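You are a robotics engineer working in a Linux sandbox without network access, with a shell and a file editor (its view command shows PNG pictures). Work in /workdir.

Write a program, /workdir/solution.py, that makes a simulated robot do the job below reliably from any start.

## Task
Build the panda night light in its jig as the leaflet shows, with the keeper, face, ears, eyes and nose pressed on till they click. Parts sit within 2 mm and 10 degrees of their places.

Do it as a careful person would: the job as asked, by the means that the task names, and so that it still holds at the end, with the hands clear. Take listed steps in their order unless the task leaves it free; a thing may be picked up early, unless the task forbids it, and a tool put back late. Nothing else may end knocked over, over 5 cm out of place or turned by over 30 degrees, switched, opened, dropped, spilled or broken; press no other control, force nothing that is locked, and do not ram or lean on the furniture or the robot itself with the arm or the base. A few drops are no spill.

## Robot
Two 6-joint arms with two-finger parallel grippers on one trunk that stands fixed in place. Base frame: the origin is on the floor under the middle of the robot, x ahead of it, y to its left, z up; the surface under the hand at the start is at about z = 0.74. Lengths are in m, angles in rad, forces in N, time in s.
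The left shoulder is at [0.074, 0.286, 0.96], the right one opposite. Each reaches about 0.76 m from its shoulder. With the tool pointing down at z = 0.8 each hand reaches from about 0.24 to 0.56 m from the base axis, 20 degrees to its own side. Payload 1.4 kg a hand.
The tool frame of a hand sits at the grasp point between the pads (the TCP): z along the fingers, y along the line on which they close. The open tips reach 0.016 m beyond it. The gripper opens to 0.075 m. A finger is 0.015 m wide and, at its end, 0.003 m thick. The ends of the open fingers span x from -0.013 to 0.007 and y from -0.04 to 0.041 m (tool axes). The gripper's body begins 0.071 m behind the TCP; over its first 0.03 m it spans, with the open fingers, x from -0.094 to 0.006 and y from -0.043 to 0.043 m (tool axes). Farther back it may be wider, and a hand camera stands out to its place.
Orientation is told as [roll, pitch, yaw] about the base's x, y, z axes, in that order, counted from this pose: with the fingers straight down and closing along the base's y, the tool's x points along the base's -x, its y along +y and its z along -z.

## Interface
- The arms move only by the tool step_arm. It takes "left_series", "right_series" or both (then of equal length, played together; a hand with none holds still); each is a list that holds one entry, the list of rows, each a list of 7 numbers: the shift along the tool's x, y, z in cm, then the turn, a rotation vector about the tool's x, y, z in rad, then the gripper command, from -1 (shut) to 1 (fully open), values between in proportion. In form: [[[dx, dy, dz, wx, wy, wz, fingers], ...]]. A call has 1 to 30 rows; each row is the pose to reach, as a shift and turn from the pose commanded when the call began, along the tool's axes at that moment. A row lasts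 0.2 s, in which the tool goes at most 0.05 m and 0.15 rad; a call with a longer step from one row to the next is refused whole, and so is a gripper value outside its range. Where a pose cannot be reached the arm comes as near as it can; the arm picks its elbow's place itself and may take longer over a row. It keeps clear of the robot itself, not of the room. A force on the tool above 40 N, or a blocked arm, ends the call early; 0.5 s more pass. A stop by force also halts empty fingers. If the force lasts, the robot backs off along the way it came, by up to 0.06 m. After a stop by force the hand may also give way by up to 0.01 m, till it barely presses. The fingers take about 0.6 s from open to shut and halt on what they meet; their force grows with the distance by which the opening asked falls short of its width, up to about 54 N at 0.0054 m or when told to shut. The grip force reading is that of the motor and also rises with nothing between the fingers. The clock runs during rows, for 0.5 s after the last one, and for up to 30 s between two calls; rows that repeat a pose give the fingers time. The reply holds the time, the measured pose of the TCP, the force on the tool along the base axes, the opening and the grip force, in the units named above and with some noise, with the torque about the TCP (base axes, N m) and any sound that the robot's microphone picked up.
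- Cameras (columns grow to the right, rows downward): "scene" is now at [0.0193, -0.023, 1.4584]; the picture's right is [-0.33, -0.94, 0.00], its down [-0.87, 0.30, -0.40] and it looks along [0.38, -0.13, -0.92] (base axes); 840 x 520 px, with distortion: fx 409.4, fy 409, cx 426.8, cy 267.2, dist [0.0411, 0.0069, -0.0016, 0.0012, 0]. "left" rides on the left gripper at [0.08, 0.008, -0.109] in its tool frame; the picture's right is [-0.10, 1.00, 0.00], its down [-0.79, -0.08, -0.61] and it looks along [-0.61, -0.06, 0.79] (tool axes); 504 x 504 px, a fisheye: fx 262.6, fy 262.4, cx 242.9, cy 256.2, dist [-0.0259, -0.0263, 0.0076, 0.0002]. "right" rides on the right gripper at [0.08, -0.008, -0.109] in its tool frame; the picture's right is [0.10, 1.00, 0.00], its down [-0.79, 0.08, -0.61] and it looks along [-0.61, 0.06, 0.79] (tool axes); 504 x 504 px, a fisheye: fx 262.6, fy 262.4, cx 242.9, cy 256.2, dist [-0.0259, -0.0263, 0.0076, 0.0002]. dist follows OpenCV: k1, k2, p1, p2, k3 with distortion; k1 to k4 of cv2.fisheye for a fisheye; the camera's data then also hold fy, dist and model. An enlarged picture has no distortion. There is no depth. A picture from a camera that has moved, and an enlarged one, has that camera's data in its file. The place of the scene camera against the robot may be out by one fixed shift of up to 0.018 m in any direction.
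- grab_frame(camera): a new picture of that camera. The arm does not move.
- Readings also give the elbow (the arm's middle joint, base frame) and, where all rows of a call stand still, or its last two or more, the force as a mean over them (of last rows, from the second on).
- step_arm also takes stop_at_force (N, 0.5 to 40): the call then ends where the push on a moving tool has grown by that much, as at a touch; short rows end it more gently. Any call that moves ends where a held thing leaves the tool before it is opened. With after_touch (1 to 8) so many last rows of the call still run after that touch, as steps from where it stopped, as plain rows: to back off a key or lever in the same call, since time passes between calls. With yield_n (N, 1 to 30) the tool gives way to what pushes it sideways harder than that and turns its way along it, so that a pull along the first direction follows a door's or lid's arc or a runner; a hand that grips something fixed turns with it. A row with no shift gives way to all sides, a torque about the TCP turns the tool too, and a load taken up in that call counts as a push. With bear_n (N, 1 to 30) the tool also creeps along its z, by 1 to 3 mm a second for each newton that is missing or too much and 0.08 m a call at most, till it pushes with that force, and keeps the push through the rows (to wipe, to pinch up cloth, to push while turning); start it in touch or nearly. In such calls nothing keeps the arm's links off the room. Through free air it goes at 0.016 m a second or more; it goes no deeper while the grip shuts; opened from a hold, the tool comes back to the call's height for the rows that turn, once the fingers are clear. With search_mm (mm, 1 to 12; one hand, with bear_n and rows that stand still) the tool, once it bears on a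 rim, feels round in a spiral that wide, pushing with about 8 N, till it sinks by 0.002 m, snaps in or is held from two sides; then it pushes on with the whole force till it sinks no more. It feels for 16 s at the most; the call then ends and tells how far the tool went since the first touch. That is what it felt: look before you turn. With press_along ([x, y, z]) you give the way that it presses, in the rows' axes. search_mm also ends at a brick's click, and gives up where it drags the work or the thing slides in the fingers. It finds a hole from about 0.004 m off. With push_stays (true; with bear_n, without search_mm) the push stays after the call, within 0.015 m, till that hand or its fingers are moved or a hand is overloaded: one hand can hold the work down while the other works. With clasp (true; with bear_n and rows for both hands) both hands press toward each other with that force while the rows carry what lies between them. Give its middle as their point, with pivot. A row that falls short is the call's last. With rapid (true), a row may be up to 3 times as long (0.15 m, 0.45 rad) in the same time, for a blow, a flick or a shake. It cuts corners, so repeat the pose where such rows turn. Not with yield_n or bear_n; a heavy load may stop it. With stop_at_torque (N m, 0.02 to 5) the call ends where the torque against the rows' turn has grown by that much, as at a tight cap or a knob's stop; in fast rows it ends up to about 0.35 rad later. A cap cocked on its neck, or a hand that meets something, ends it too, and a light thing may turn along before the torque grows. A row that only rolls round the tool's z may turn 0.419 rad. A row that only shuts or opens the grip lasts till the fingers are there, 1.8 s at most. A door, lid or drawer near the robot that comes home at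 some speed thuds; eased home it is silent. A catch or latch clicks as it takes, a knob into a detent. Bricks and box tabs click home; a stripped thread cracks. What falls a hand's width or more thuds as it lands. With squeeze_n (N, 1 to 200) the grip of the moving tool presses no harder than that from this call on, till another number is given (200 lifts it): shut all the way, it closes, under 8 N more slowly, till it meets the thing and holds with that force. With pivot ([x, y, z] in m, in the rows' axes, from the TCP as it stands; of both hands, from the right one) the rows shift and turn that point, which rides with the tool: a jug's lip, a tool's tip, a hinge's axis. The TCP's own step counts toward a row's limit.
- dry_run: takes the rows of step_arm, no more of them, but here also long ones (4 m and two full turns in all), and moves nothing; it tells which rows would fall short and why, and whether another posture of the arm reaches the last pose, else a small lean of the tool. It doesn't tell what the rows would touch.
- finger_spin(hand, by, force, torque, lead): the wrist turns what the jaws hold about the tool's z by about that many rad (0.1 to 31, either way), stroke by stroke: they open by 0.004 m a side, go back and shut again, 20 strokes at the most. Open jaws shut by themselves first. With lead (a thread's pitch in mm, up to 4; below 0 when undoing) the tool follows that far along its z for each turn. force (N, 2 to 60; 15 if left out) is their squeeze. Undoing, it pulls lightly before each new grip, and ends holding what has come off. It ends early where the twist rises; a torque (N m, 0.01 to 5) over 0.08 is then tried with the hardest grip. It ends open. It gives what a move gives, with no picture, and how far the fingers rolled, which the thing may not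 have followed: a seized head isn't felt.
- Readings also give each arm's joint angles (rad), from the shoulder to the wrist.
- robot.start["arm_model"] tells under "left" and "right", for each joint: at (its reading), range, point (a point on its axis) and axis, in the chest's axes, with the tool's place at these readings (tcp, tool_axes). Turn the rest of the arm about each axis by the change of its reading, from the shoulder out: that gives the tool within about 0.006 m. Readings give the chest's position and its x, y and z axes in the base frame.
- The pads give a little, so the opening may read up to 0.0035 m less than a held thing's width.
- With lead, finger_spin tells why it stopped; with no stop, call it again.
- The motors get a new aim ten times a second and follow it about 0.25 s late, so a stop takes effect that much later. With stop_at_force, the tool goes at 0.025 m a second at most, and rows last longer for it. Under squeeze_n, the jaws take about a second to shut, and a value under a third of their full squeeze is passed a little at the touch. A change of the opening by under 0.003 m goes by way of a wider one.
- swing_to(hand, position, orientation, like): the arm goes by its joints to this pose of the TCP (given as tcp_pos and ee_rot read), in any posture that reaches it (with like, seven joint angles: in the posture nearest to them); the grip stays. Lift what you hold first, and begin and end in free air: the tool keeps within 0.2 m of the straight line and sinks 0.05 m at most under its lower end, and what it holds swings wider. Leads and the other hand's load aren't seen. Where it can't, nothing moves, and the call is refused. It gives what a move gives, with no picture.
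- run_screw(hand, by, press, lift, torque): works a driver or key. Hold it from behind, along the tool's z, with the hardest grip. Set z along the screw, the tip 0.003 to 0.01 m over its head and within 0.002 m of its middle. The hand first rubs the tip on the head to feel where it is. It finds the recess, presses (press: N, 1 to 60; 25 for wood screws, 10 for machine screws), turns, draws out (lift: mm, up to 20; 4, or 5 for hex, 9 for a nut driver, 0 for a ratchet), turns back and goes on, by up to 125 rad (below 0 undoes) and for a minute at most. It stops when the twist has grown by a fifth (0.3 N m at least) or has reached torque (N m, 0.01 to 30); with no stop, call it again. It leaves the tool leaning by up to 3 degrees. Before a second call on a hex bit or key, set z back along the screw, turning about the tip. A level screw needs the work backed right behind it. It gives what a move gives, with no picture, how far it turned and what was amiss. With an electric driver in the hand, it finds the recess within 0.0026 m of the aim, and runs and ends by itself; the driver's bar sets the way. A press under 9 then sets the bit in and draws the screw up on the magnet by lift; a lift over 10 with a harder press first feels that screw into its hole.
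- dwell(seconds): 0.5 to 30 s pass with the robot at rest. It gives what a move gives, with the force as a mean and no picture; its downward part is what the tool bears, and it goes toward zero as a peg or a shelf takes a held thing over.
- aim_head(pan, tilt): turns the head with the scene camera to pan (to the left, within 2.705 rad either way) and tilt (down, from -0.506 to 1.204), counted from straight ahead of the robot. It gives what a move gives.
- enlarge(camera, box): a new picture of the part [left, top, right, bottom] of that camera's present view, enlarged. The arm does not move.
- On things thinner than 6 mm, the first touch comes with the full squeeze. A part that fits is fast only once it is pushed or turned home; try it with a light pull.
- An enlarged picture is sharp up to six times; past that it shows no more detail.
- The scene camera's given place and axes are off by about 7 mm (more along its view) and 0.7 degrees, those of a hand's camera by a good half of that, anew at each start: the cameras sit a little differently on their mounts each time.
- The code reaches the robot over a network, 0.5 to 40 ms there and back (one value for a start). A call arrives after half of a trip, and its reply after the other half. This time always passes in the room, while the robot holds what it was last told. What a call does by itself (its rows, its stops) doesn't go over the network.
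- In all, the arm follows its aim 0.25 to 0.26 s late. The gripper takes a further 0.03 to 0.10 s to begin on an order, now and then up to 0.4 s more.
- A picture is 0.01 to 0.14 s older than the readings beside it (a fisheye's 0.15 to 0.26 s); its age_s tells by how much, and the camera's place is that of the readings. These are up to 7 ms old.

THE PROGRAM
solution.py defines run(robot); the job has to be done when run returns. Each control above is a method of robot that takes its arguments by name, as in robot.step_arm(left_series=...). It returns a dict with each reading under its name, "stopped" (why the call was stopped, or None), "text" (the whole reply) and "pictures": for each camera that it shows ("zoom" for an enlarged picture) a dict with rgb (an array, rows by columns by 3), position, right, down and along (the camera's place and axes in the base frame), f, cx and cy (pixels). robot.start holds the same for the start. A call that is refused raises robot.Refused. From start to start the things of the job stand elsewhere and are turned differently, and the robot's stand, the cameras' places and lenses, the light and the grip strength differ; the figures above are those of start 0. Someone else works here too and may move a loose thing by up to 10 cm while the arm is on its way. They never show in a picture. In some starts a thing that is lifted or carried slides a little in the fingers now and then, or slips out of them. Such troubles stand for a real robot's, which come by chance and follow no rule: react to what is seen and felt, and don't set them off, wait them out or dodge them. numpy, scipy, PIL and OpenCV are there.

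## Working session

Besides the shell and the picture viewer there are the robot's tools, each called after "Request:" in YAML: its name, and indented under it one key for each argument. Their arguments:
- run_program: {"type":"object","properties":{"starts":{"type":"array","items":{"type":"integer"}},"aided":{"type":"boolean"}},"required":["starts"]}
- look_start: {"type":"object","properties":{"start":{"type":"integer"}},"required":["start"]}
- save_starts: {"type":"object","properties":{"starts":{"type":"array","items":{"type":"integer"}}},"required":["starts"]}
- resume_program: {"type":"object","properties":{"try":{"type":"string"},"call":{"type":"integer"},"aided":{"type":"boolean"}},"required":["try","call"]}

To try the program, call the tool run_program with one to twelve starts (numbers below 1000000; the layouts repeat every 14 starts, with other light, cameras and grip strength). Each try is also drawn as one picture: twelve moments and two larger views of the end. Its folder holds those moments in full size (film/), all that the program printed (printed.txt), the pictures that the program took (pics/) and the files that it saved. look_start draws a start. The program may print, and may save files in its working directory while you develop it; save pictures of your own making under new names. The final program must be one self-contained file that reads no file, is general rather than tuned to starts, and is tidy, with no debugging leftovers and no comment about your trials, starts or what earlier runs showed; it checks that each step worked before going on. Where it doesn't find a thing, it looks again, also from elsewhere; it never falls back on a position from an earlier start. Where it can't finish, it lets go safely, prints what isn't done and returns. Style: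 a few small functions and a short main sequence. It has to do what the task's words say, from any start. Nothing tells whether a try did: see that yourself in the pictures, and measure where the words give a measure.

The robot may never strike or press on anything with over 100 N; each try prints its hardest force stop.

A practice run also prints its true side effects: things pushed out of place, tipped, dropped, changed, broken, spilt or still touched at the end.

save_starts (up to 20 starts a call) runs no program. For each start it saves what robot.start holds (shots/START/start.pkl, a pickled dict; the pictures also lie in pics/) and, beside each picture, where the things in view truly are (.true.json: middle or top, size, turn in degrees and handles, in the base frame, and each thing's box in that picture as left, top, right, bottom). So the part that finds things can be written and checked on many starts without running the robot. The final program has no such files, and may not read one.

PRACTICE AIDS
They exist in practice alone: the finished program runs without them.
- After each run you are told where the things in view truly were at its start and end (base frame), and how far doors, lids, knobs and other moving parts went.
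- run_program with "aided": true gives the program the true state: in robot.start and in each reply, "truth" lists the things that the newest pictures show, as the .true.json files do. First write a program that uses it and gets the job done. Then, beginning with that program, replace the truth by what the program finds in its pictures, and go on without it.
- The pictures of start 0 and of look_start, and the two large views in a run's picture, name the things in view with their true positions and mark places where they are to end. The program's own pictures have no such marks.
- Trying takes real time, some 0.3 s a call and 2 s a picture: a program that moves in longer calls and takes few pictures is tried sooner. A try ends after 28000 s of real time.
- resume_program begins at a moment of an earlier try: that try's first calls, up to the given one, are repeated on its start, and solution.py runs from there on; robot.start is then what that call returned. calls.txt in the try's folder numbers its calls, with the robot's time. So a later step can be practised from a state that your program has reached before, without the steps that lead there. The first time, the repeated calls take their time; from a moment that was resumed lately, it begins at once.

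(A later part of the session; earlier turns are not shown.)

View /workdir/runs/003_start1/pics/004_scene.png

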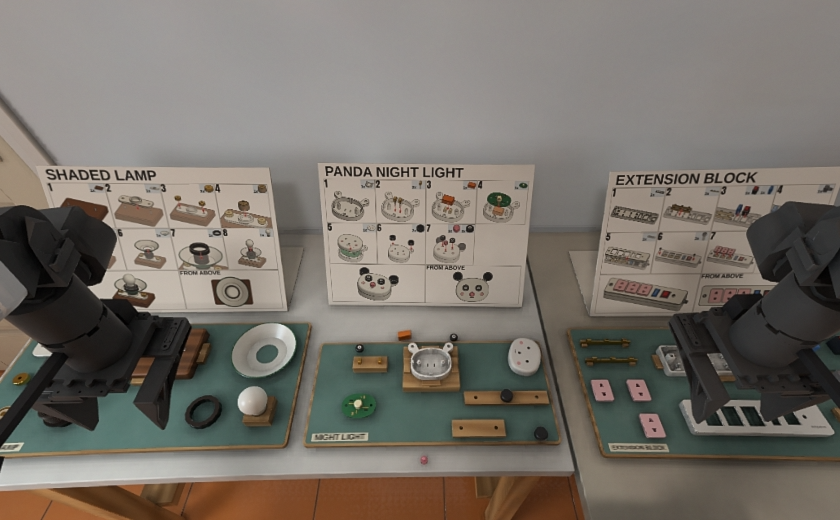

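View /workdir/runs/003_start1/pics/009_zoom.png

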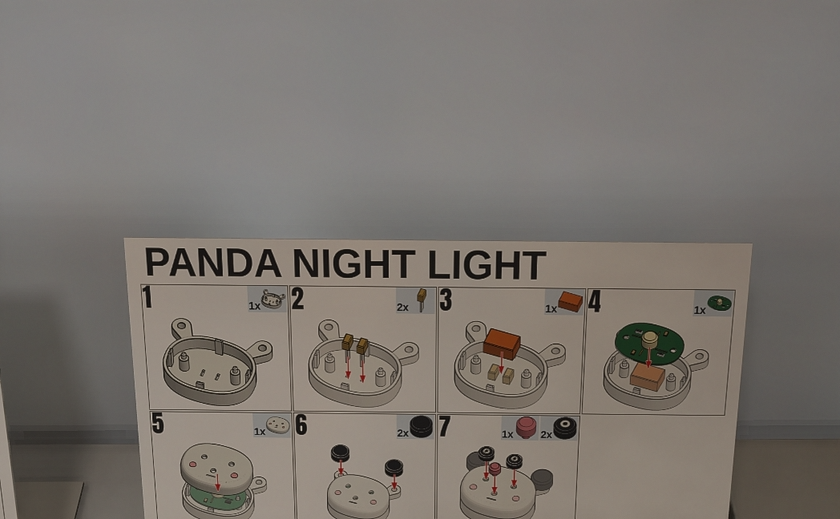

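View /workdir/runs/003_start1/pics/010_zoom.png

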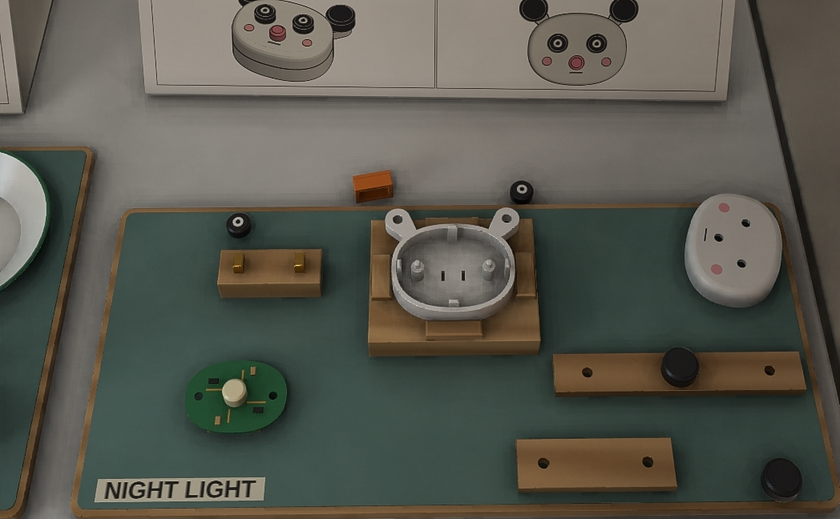

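View /workdir/runs/003_start1/film.png

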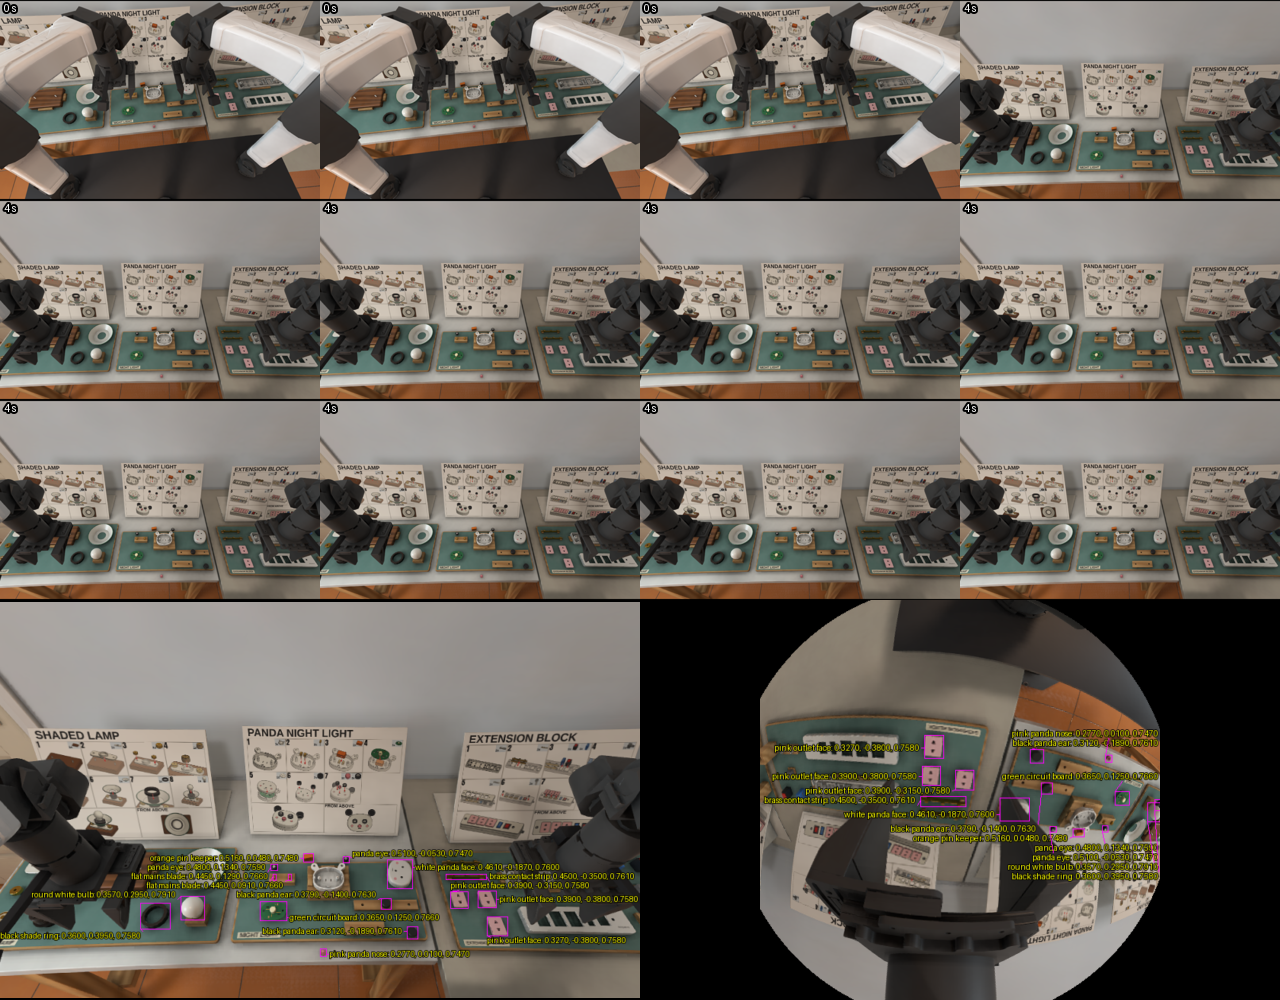

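```bash
cd /workdir; cat > solution.py <<'E'
import numpy as np
from scipy.spatial.transform import Rotation as Rot
def run(robot):
    r=robot.swing_to(hand='left',position=[0.25,0.35,1.0],orientation=[0,0,0])
    r=robot.swing_to(hand='right',position=[0.25,-0.35,1.0],orientation=[0,0,0])
    r=robot.aim_head(pan=0,tilt=0.85)
    for box in [(315,175,435,250),(415,175,535,250),(315,220,435,305),(415,220,535,305),(370,320,490,395),(320,330,440,420),(450,325,570,410)]:
        r=robot.enlarge(camera='scene',box=list(box))
    r=robot.swing_to(hand='left',position=[0.44,0.0,0.86],orientation=[0,0,0]); print(r['text'])
    r=robot.grab_frame(camera='left'); print(r['text'])
    r=robot.enlarge(camera='left',box=[160,160,330,330])
    r=robot.enlarge(camera='left',box=[200,200,290,290])
    r=robot.step_arm(left_series=[[[0,3,0,0,0,0,1],[0,6,0,0,0,0,1],[0,10,0,0,0,0,0],[0,11,0,0,0,0,-0.5],[0,11,0,0,0,0,-0.5]]]); print(r['text'], r['pictures'].keys(), r.keys())
    r=robot.enlarge(camera='left',box=[160,160,330,330])
    r=robot.grab_frame(camera='scene')
    r=robot.swing_to(hand='left',position=[0.44,0.0,0.92],orientation=[0,-0.6,0]); print(r['text'])
    r=robot.grab_frame(camera='left'); print(r['text'])
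    r=robot.grab_frame(camera='scene')
E
```

```text
(no output)
```

Request:
run_program:
  starts: [1]
  aided: true

```text
start 1: the program ran to its end; ended at 8 s after 20 calls; force stops 0; side effects: none; picture: runs/004_start1/film.png
truly, at the start (base frame, m): green circuit board middle [0.365, 0.125, 0.766], turned -90.0 degrees; flat mains blade middle [0.445, 0.129, 0.766], turned -90.0 degrees; flat mains blade middle [0.445, 0.091, 0.766], turned -90.0 degrees; orange pin keeper middle [0.516, 0.048, 0.748], turned 101.0 degrees; white panda face middle [0.461, -0.187, 0.76], turned 165.0 degrees; black panda ear middle [0.312, -0.189, 0.761], turned -39.0 degrees; black panda ear middle [0.379, -0.14, 0.763], turned -80.0 degrees; panda eye middle [0.48, 0.134, 0.759], turned -35.0 degrees; panda eye middle [0.51, -0.053, 0.747], turned 32.0 degrees; pink panda nose middle [0.277, 0.01, 0.747], turned -59.0 degrees; round white bulb middle [0.357, 0.295, 0.791], turned -90.0 degrees; night light back shell middle [0.441, -0.005, 0.783], turned -90.0 degrees; night light work board middle [0.4, -0.005, 0.759], turned -90.0 degrees; pink outlet face middle [0.39, -0.315, 0.758], turned -90.0 degrees; pink outlet face middle [0.327, -0.38, 0.758], turned -90.0 degrees; enamel lamp shade middle [0.475, 0.315, 0.763], turned -90.0 degrees
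truly, at the end (base frame, m): green circuit board middle [0.365, 0.125, 0.766], turned -90.0 degrees; flat mains blade middle [0.445, 0.129, 0.766], turned -90.0 degrees; flat mains blade middle [0.445, 0.091, 0.766], turned -90.0 degrees; orange pin keeper middle [0.516, 0.048, 0.748], turned 101.0 degrees; white panda face middle [0.461, -0.187, 0.76], turned 165.0 degrees; black panda ear middle [0.312, -0.189, 0.761], turned -39.0 degrees; black panda ear middle [0.379, -0.14, 0.763], turned -80.0 degrees; panda eye middle [0.48, 0.134, 0.759], turned -35.0 degrees; panda eye middle [0.51, -0.053, 0.747], turned 32.0 degrees; pink panda nose middle [0.277, 0.01, 0.747], turned -59.0 degrees; night light back shell middle [0.441, -0.005, 0.783], turned -90.0 degrees; night light work board middle [0.4, -0.005, 0.759], turned -90.0 degrees; pink outlet face middle [0.327, -0.38, 0.758], turned -90.0 degrees; night light leaflet middle [0.689, 0.003, 0.873], turned -91.0 degrees; pink outlet face middle [0.39, -0.38, 0.758], turned -90.0 degrees; pink outlet face middle [0.39, -0.315, 0.758], turned -90.0 degrees
 1.0001]
right_ee_rot: [-0.003, -0.009, -0.01]
right_contact_force: [2.3, 0.2, 1.6]
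right_ft_torque: [-0.04, -0.04, -0.04]
right_finger_gap: 0.0748
right_gripper_force: 0.1
right_joint angles: [-0.209, -0.112, 0.0, 1.848, 1.396, 1.573, -0.201]
right_elbow: [0.0515, -0.2983, 1.2219]
chest position: [-0.0001, -0.0, 0.9601]
chest axes: [[1.0, -0.0001, 0.0], [0.0001, 1.0, 0.0], [0.0, 0.0, 1.0]]
head pan, tilt: [0.0, 0.85]
taken
time: 7.1
left_tcp_pos: [0.4358, 0.1111, 0.8489]
left_ee_rot: [0.009, 0.024, 0.014]
left_contact_force: [7.1, -3.0, 0.2]
left_ft_torque: [0.04, 0.03, 0.06]
left_finger_gap: 0.0182
left_gripper_force: 0.1
left_joint angles: [0.421, 0.848, 0.0, 1.15, 1.169, 1.567, 0.435]
left_elbow: [0.2568, 0.2098, 1.1355]
right_tcp_pos: [0.2546, -0.3506, 1.0001]
right_ee_rot: [-0.003, -0.007, -0.009]
right_contact_force: [2.7, -0.2, 1.4]
right_ft_torque: [-0.01, -0.03, -0.07]
right_finger_gap: 0.0748
right_gripper_force: 0.0
right_joint angles: [-0.209, -0.112, 0.0, 1.85, 1.396, 1.573, -0.201]
right_elbow: [0.0515, -0.2983, 1.2219]
left joints allow a turn about the tool's z of: [2.618, -1.571]
chest position: [-0.0001, -0.0, 0.9601]
chest axes: [[1.0, 0.0, 0.0], [0.0, 1.0, 0.0], [0.0, 0.0, 1.0]]
head pan, tilt: [0.0, 0.85] dict_keys([]) dict_keys(['stopped', 'text', 'time', 'left_tcp_pos', 'left_ee_rot', 'left_contact_force', 'left_ft_torque', 'left_finger_gap', 'left_gripper_force', 'left_joint angles', 'left_elbow', 'right_tcp_pos', 'right_ee_rot', 'right_contact_force', 'right_ft_torque', 'right_finger_gap', 'right_gripper_force', 'right_joint angles', 'right_elbow', "left joints allow a turn about the tool's z of", 'chest position', 'chest axes', 'head pan, tilt', 'truth', 'pictures'])
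time: 8.1
left_tcp_pos: [0.4223, -0.0093, 0.9163]
left_ee_rot: [0.0, -0.52, -0.082]
left_contact_force: [2.0, -5.6, 3.0]
left_ft_torque: [0.13, -0.07, -0.02]
left_finger_gap: 0.0182
left_gripper_force: 0.0
left_joint angles: [0.766, 0.564, 0.0, 1.379, 0.782, 1.89, 0.614]
left_elbow: [0.1758, 0.1893, 1.1839]
right_tcp_pos: [0.2545, -0.3507, 1.0]
right_ee_rot: [-0.003, -0.007, -0.009]
right_contact_force: [3.1, -0.4, 1.2]
right_ft_torque: [-0.01, -0.04, -0.03]
right_finger_gap: 0.0748
right_gripper_force: 0.1
right_joint angles: [-0.209, -0.113, 0.0, 1.85, 1.396, 1.573, -0.201]
right_elbow: [0.0515, -0.2983, 1.2219]
chest position: [-0.0003, -0.0001, 0.9601]
chest axes: [[1.0, 0.0, 0.0002], [0.0, 1.0, 0.0001], [-0.0002, -0.0001, 1.0]]
head pan, tilt: [0.0, 0.85]
taken
```

```bash
cd /workdir; ls runs/004_start1/pics/*.png; cat > mont.py <<'E'
import sys,cv2,numpy as np
def mont(files,out,cols=2,w=None):
    ims=[cv2.imread(f) if isinstance(f,str) else f for f in files]
    if w: ims=[cv2.resize(i,(w,int(i.shape[0]*w/i.shape[1])),interpolation=cv2.INTER_AREA if w<i.shape[1] else cv2.INTER_CUBIC) for i in ims]
    H=max(i.shape[0] for i in ims);W=max(i.shape[1] for i in ims)
    rows=(len(ims)+cols-1)//cols
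    o=np.zeros((rows*H,cols*W,3),np.uint8)
    for k,i in enumerate(ims):
        o[k//cols*H:k//cols*H+i.shape[0],k%cols*W:k%cols*W+i.shape[1]]=i
        if isinstance(files[k],str): cv2.putText(o,files[k].split('/')[-1][:-4],(k%cols*W+3,k//cols*H+14),0,0.45,(0,255,255),1)
    cv2.imwrite(out,o)
if __name__=='__main__':
    mont(sys.argv[4:],sys.argv[1],int(sys.argv[2]),int(sys.argv[3]))
E
P=runs/004_start1/pics; python3 mont.py m.png 2 0 $P/00[4-7]_zoom.png; python3 mont.py m2.png 2 0 $P/00[89]_zoom.png $P/010_zoom.png $P/017_scene.png
```

```text
runs/004_start1/pics/000_left.png
runs/004_start1/pics/000_right.png
runs/004_start1/pics/000_scene.png
runs/004_start1/pics/004_zoom.png
runs/004_start1/pics/005_zoom.png
runs/004_start1/pics/006_zoom.png
runs/004_start1/pics/007_zoom.png
runs/004_start1/pics/008_zoom.png
runs/004_start1/pics/009_zoom.png
runs/004_start1/pics/010_zoom.png
runs/004_start1/pics/013_left.png
runs/004_start1/pics/014_zoom.png
runs/004_start1/pics/015_zoom.png
runs/004_start1/pics/017_zoom.png
runs/004_start1/pics/018_scene.png
runs/004_start1/pics/020_left.png
runs/004_start1/pics/021_scene.png[ WARN:0@0.049] global loadsave.cpp:275 findDecoder imread_('runs/004_start1/pics/017_scene.png'): can't open/read file: check file path/integrity
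Traceback (most recent call last):
  File "/workdir/mont.py", line 13, in <module>
    mont(sys.argv[4:],sys.argv[1],int(sys.argv[2]),int(sys.argv[3]))
    ~~~~^^^^^^^^^^^^^^^^^^^^^^^^^^^^^^^^^^^^^^^^^^^^^^^^^^^^^^^^^^^^
  File "/workdir/mont.py", line 5, in mont
    H=max(i.shape[0] for i in ims);W=max(i.shape[1] for i in ims)
  File "/workdir/mont.py", line 5, in <genexpr>
    H=max(i.shape[0] for i in ims);W=max(i.shape[1] for i in ims)
          ^^^^^^^
AttributeError: 'NoneType' object has no attribute 'shape'
```

View /workdir/m.png

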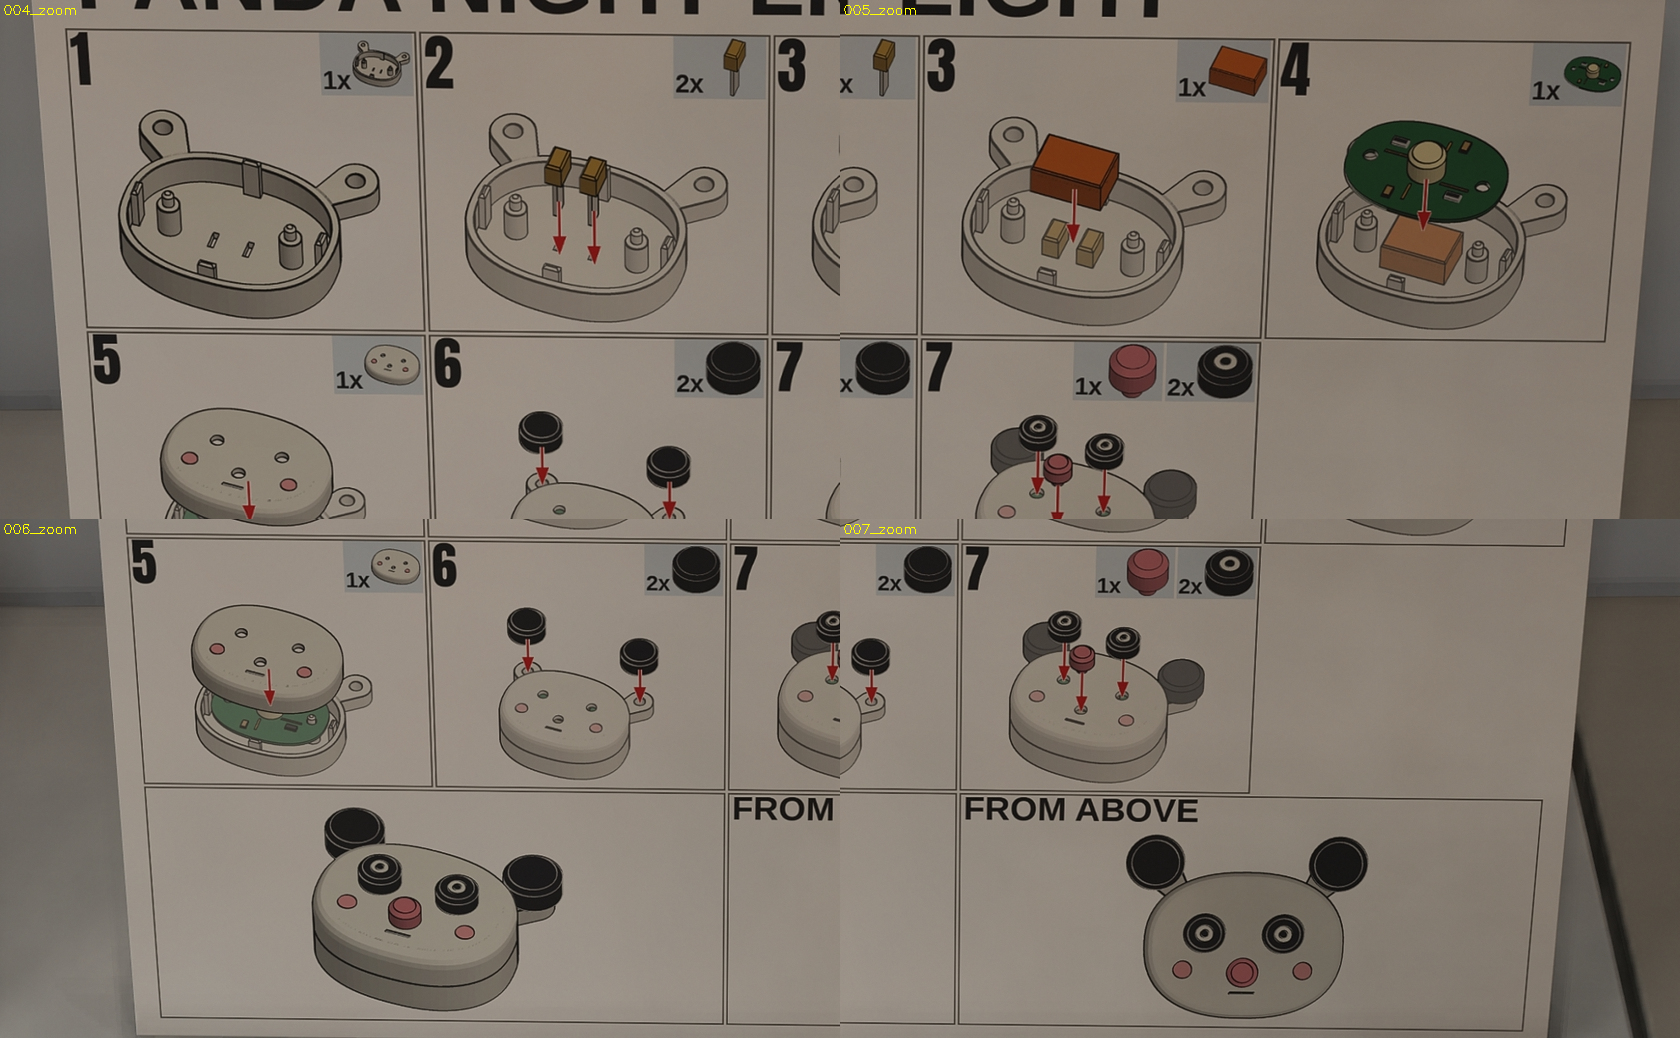

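View /workdir/m2.png

```text
The path /workdir/m2.png does not exist. Please provide a valid path.
```

```bash
cd /workdir; P=runs/004_start1/pics; python3 mont.py m2.png 2 0 $P/00[89]_zoom.png $P/010_zoom.png $P/018_scene.png; python3 mont.py m.png 3 0 $P/013_left.png $P/014_zoom.png $P/015_zoom.png $P/017_zoom.png $P/020_left.png; cat $P/014_zoom.json $P/015_zoom.json $P/013_left.json
```

```text
{"position": [0.3564, 0.0102, 0.9703], "right": [0.1355, 0.9906, -0.0164], "down": [0.774, -0.0955, 0.6259], "along": [0.6184, -0.0975, -0.7798], "f": 708.8, "cx": 245.1, "cy": 287.6, "age_s": 0.186}{"position": [0.3568, 0.0097, 0.9712], "right": [0.1312, 0.9912, -0.0173], "down": [0.7738, -0.0914, 0.6269], "along": [0.6198, -0.0957, -0.7789], "f": 1430.2, "cx": 239.5, "cy": 315.5, "age_s": 0.182}{"position": [0.3563, 0.0104, 0.9698], "right": [0.1387, 0.9902, -0.0158], "down": [0.7744, -0.0985, 0.6249], "along": [0.6172, -0.0989, -0.7805], "f": 262.6, "cx": 242.9, "cy": 256.2, "fy": 262.4, "dist": [-0.0259, -0.0263, 0.0076, 0.0002], "model": "fisheye", "age_s": 0.199}
```

View /workdir/m2.png

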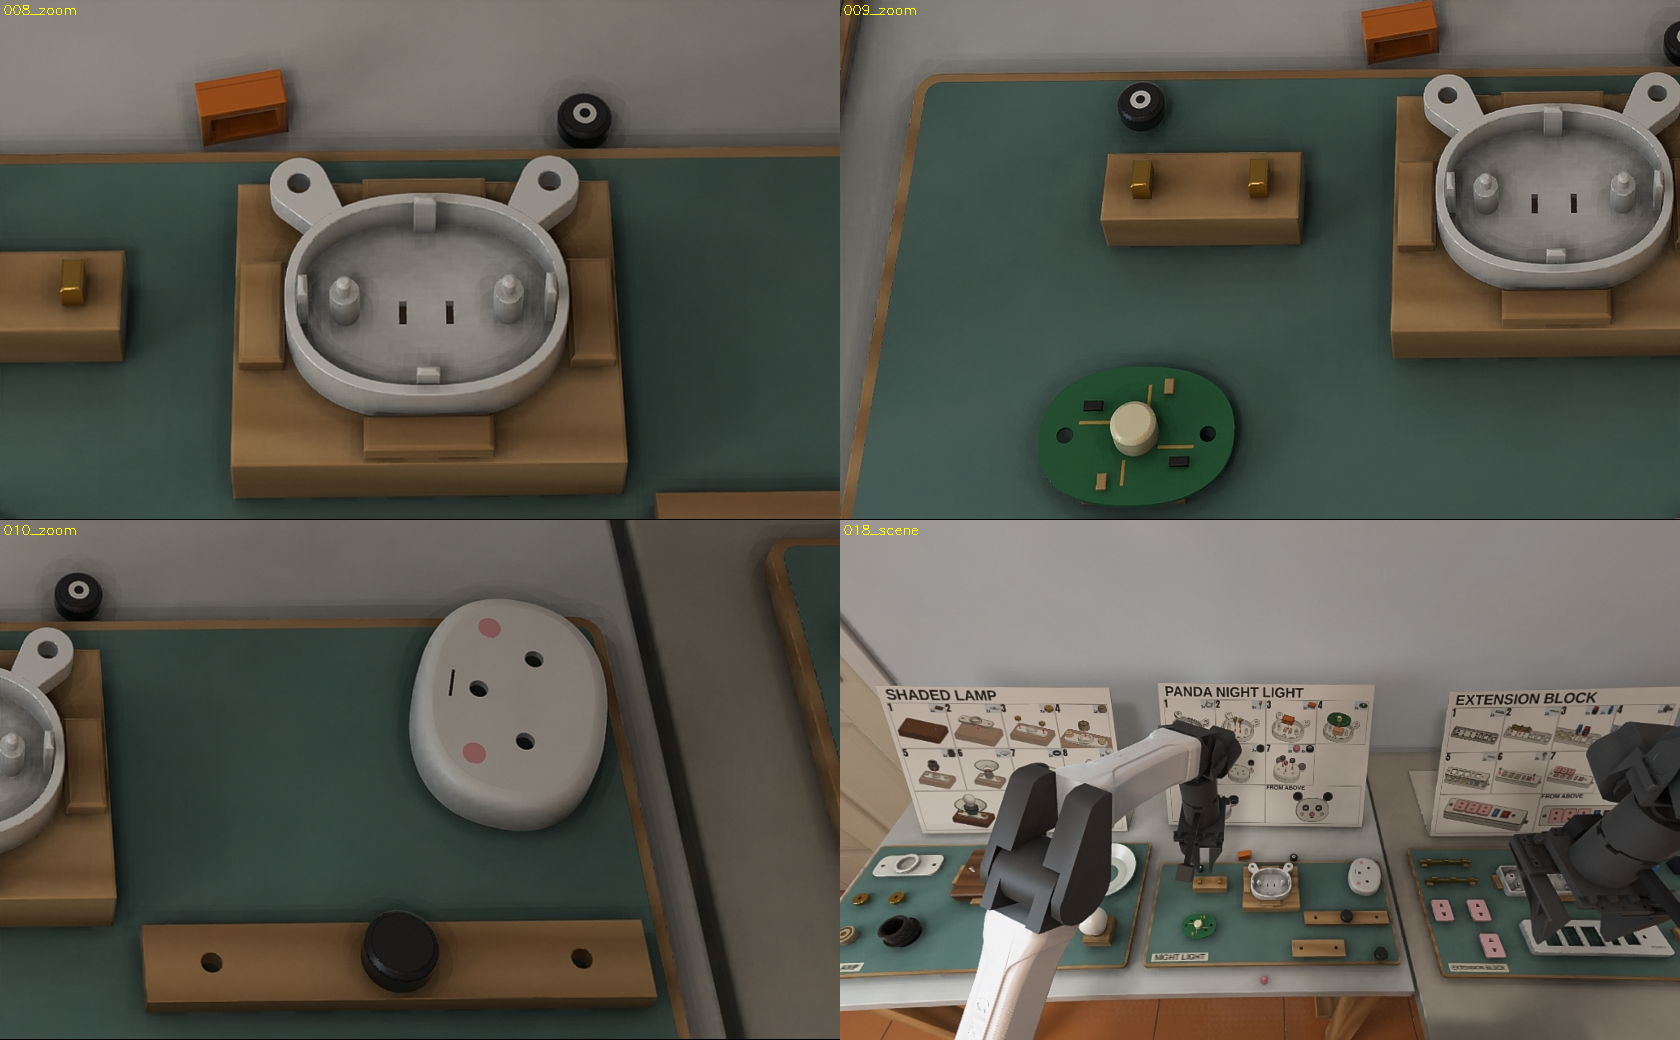

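View /workdir/m.png

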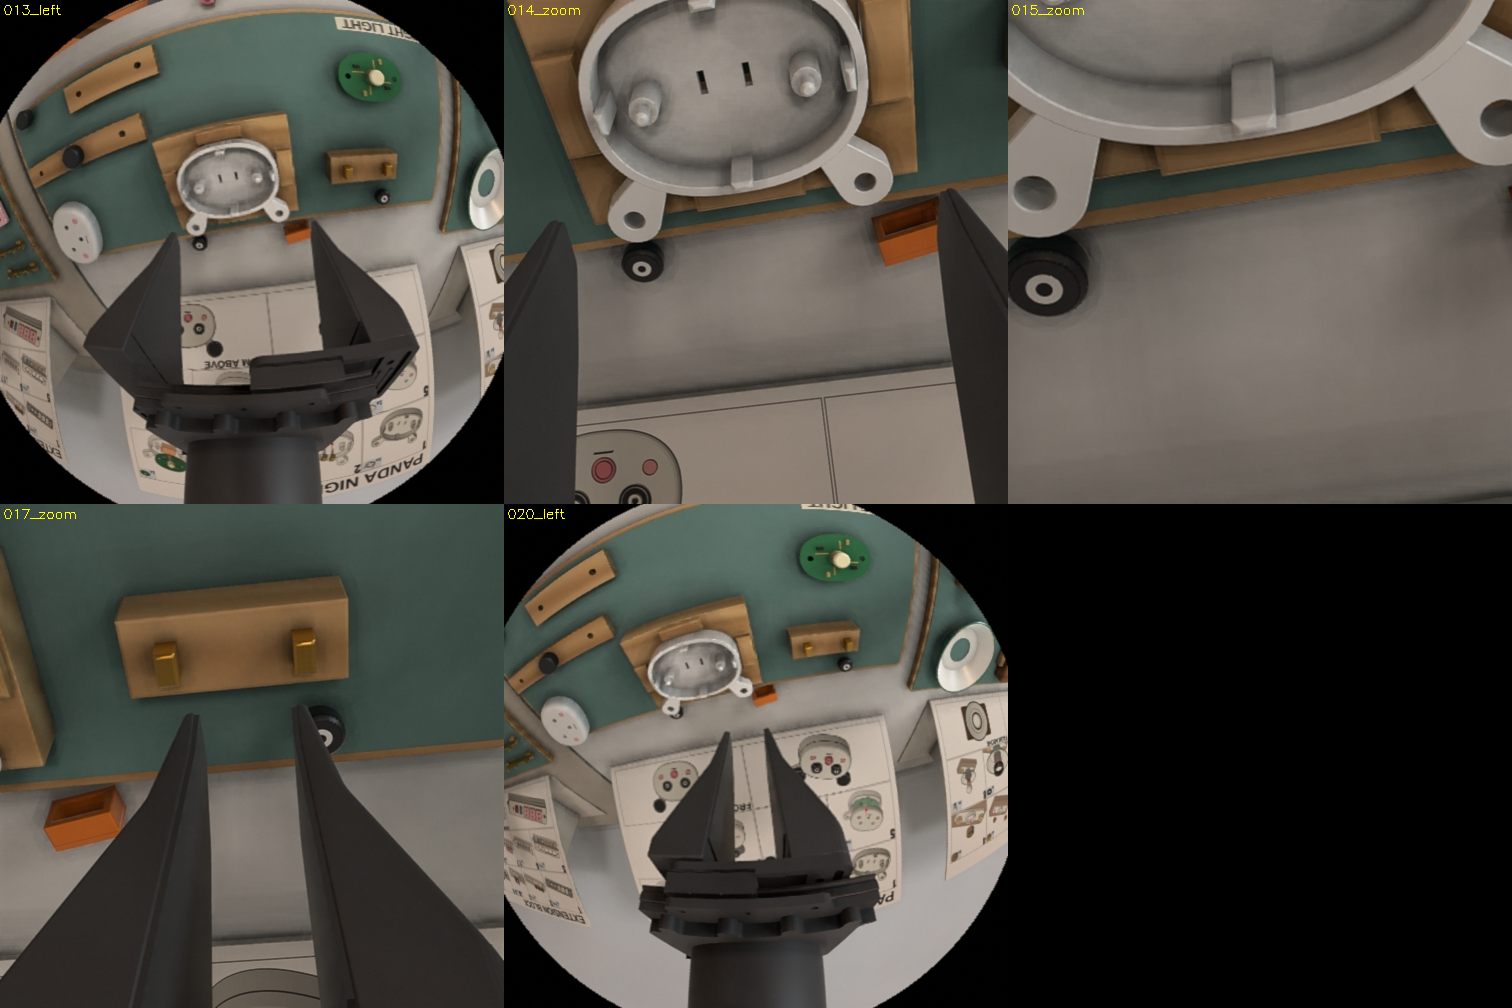

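Request:
save_starts:
  starts: [14,15,16,29]

```text
shots/14: start.pkl, pics/000_scene.true.json, pics/000_right.true.json, pics/000_left.true.json
shots/15: start.pkl, pics/000_scene.true.json, pics/000_right.true.json, pics/000_left.true.json
shots/16: start.pkl, pics/000_scene.true.json, pics/000_right.true.json, pics/000_left.true.json
shots/29: start.pkl, pics/000_scene.true.json, pics/000_right.true.json, pics/000_left.true.json
```

```bash
cd /workdir; cat > solution.py <<'E'
import numpy as np, pickle
from scipy.spatial.transform import Rotation as Rot
LOG=[]
def run(robot):
    def st(tag,rows,**k):
        r=robot.step_arm(left_series=[rows],**k); LOG.append((tag,rows,{a:b for a,b in r.items() if a not in('pictures','truth')})); return r
    def dw(t):
        r=robot.dwell(seconds=t); LOG.append(('dwell',t,{a:b for a,b in r.items() if a not in('pictures','truth')})); return r
    r=robot.swing_to(hand='right',position=[0.25,-0.35,1.0],orientation=[0,0,0])
    r=robot.swing_to(hand='left',position=[0.44,0.0,0.86],orientation=[0,0,0]); LOG.append(('swing',None,{a:b for a,b in r.items() if a not in('pictures','truth')}))
    for t in (0.5,0.5,1,2,4,8): dw(t)
    for ax in range(3):
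        for sg,n in ((1,12),(-1,24),(1,12)):
            for i in range(n):
                row=[0,0,0,0,0,0,0]; row[ax]=0.1*sg
                st(f'ax{ax}',[row])
    for t in (0.5,0.5,1,2,4,8): dw(t)
    pickle.dump(LOG,open('log.pkl','wb'))
    r=robot.swing_to(hand='left',position=[0.36,0.08,0.95],orientation=[0,0,0])
    r=robot.swing_to(hand='right',position=[0.36,-0.08,0.93],orientation=[0.9,0,0]);print(r['text'])
    r=robot.grab_frame(camera='right')
    r=robot.grab_frame(camera='scene')
    r=robot.swing_to(hand='right',position=[0.36,-0.03,0.88],orientation=[0,-0.6,1.57]);print(r['text'])
    r=robot.grab_frame(camera='right')
    r=robot.grab_frame(camera='left')
    r=robot.grab_frame(camera='scene')
E
```

```text
(no output)
```

Request:
run_program:
  starts: [1]

```text
start 1: the program ran to its end; ended at 149 s after 166 calls; force stops 0; side effects: none; picture: runs/006_start1/film.png
truly, at the start (base frame, m): green circuit board middle [0.365, 0.125, 0.766], turned -90.0 degrees; flat mains blade middle [0.445, 0.129, 0.766], turned -90.0 degrees; flat mains blade middle [0.445, 0.091, 0.766], turned -90.0 degrees; orange pin keeper middle [0.516, 0.048, 0.748], turned 101.0 degrees; white panda face middle [0.461, -0.187, 0.76], turned 165.0 degrees; black panda ear middle [0.312, -0.189, 0.761], turned -39.0 degrees; black panda ear middle [0.379, -0.14, 0.763], turned -80.0 degrees; panda eye middle [0.48, 0.134, 0.759], turned -35.0 degrees; panda eye middle [0.51, -0.053, 0.747], turned 32.0 degrees; pink panda nose middle [0.277, 0.01, 0.747], turned -59.0 degrees; round white bulb middle [0.357, 0.295, 0.791], turned -90.0 degrees; night light back shell middle [0.441, -0.005, 0.783], turned -90.0 degrees; night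 light work board middle [0.4, -0.005, 0.759], turned -90.0 degrees; pink outlet face middle [0.39, -0.315, 0.758], turned -90.0 degrees; pink outlet face middle [0.327, -0.38, 0.758], turned -90.0 degrees; enamel lamp shade middle [0.475, 0.315, 0.763], turned -90.0 degrees
truly, at the end (base frame, m): green circuit board middle [0.365, 0.125, 0.766], turned -90.0 degrees; flat mains blade middle [0.445, 0.129, 0.766], turned -90.0 degrees; flat mains blade middle [0.445, 0.091, 0.766], turned -90.0 degrees; orange pin keeper middle [0.516, 0.048, 0.748], turned 101.0 degrees; white panda face middle [0.461, -0.187, 0.76], turned 165.0 degrees; black panda ear middle [0.312, -0.189, 0.761], turned -39.0 degrees; black panda ear middle [0.379, -0.14, 0.763], turned -80.0 degrees; panda eye middle [0.48, 0.134, 0.759], turned -35.0 degrees; panda eye middle [0.51, -0.053, 0.747], turned 32.0 degrees; pink panda nose middle [0.277, 0.01, 0.747], turned -59.0 degrees; night light back shell middle [0.441, -0.005, 0.783], turned -90.0 degrees; night light work board middle [0.4, -0.005, 0.759], turned -90.0 degrees; round white bulb middle [0.357, 0.295, 0.791], turned -90.0 degrees; pink outlet face middle [0.39, -0.315, 0.758], turned -90.0 degrees; enamel lamp shade middle [0.475, 0.315, 0.763], turned -90.0 degrees; night light leaflet middle [0.689, 0.003, 0.873], turned -91.0 degrees
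time: 148.2
left_tcp_pos: [0.3602, 0.0784, 0.9531]
left_ee_rot: [-0.002, -0.003, 0.01]
left_contact_force: [1.7, -1.0, 0.8]
left_ft_torque: [0.0, 0.03, 0.07]
left_finger_gap: 0.0381
left_gripper_force: 0.0
left_joint angles: [0.571, 0.543, 0.0, 1.237, 1.358, 1.571, 0.581]
left_elbow: [0.1939, 0.215, 1.1891]
right_tcp_pos: [0.3523, -0.0952, 0.9189]
right_ee_rot: [0.786, -0.007, 0.025]
right_contact_force: [1.0, 1.1, 1.1]
right_ft_torque: [-0.16, 0.02, 0.03]
right_finger_gap: 0.0748
right_gripper_force: 0.1
right_joint angles: [0.257, 0.314, 0.0, 1.915, 0.681, 0.813, 0.323]
right_elbow: [0.1577, -0.2759, 1.2091]
chest position: [-0.0001, 0.0001, 0.9601]
chest axes: [[1.0, 0.0001, 0.0], [-0.0001, 1.0, -0.0001], [0.0, 0.0001, 1.0]]
head pan, tilt: [-0.106, 1.103]
time: 149.4
left_tcp_pos: [0.3602, 0.0784, 0.9531]
left_ee_rot: [0.0, -0.003, 0.01]
left_contact_force: [1.4, -1.6, 1.7]
left_ft_torque: [0.0, 0.05, 0.03]
left_finger_gap: 0.0381
left_gripper_force: 0.1
left_joint angles: [0.571, 0.543, 0.0, 1.237, 1.358, 1.571, 0.581]
left_elbow: [0.1939, 0.215, 1.1891]
right_tcp_pos: [0.3443, -0.0292, 0.8828]
right_ee_rot: [0.122, -0.615, 1.43]
right_contact_force: [-3.4, -1.1, -0.5]
right_ft_torque: [0.03, 0.11, -0.01]
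right_finger_gap: 0.0748
right_gripper_force: 0.0
right_joint angles: [0.616, 0.325, 0.0, 1.887, 0.572, 1.047, -0.754]
right_elbow: [0.1467, -0.2417, 1.2101]
chest position: [-0.0001, -0.0, 0.9601]
chest axes: [[1.0, 0.0, 0.0], [0.0, 1.0, 0.0], [0.0, 0.0, 1.0]]
head pan, tilt: [-0.106, 1.103]
```

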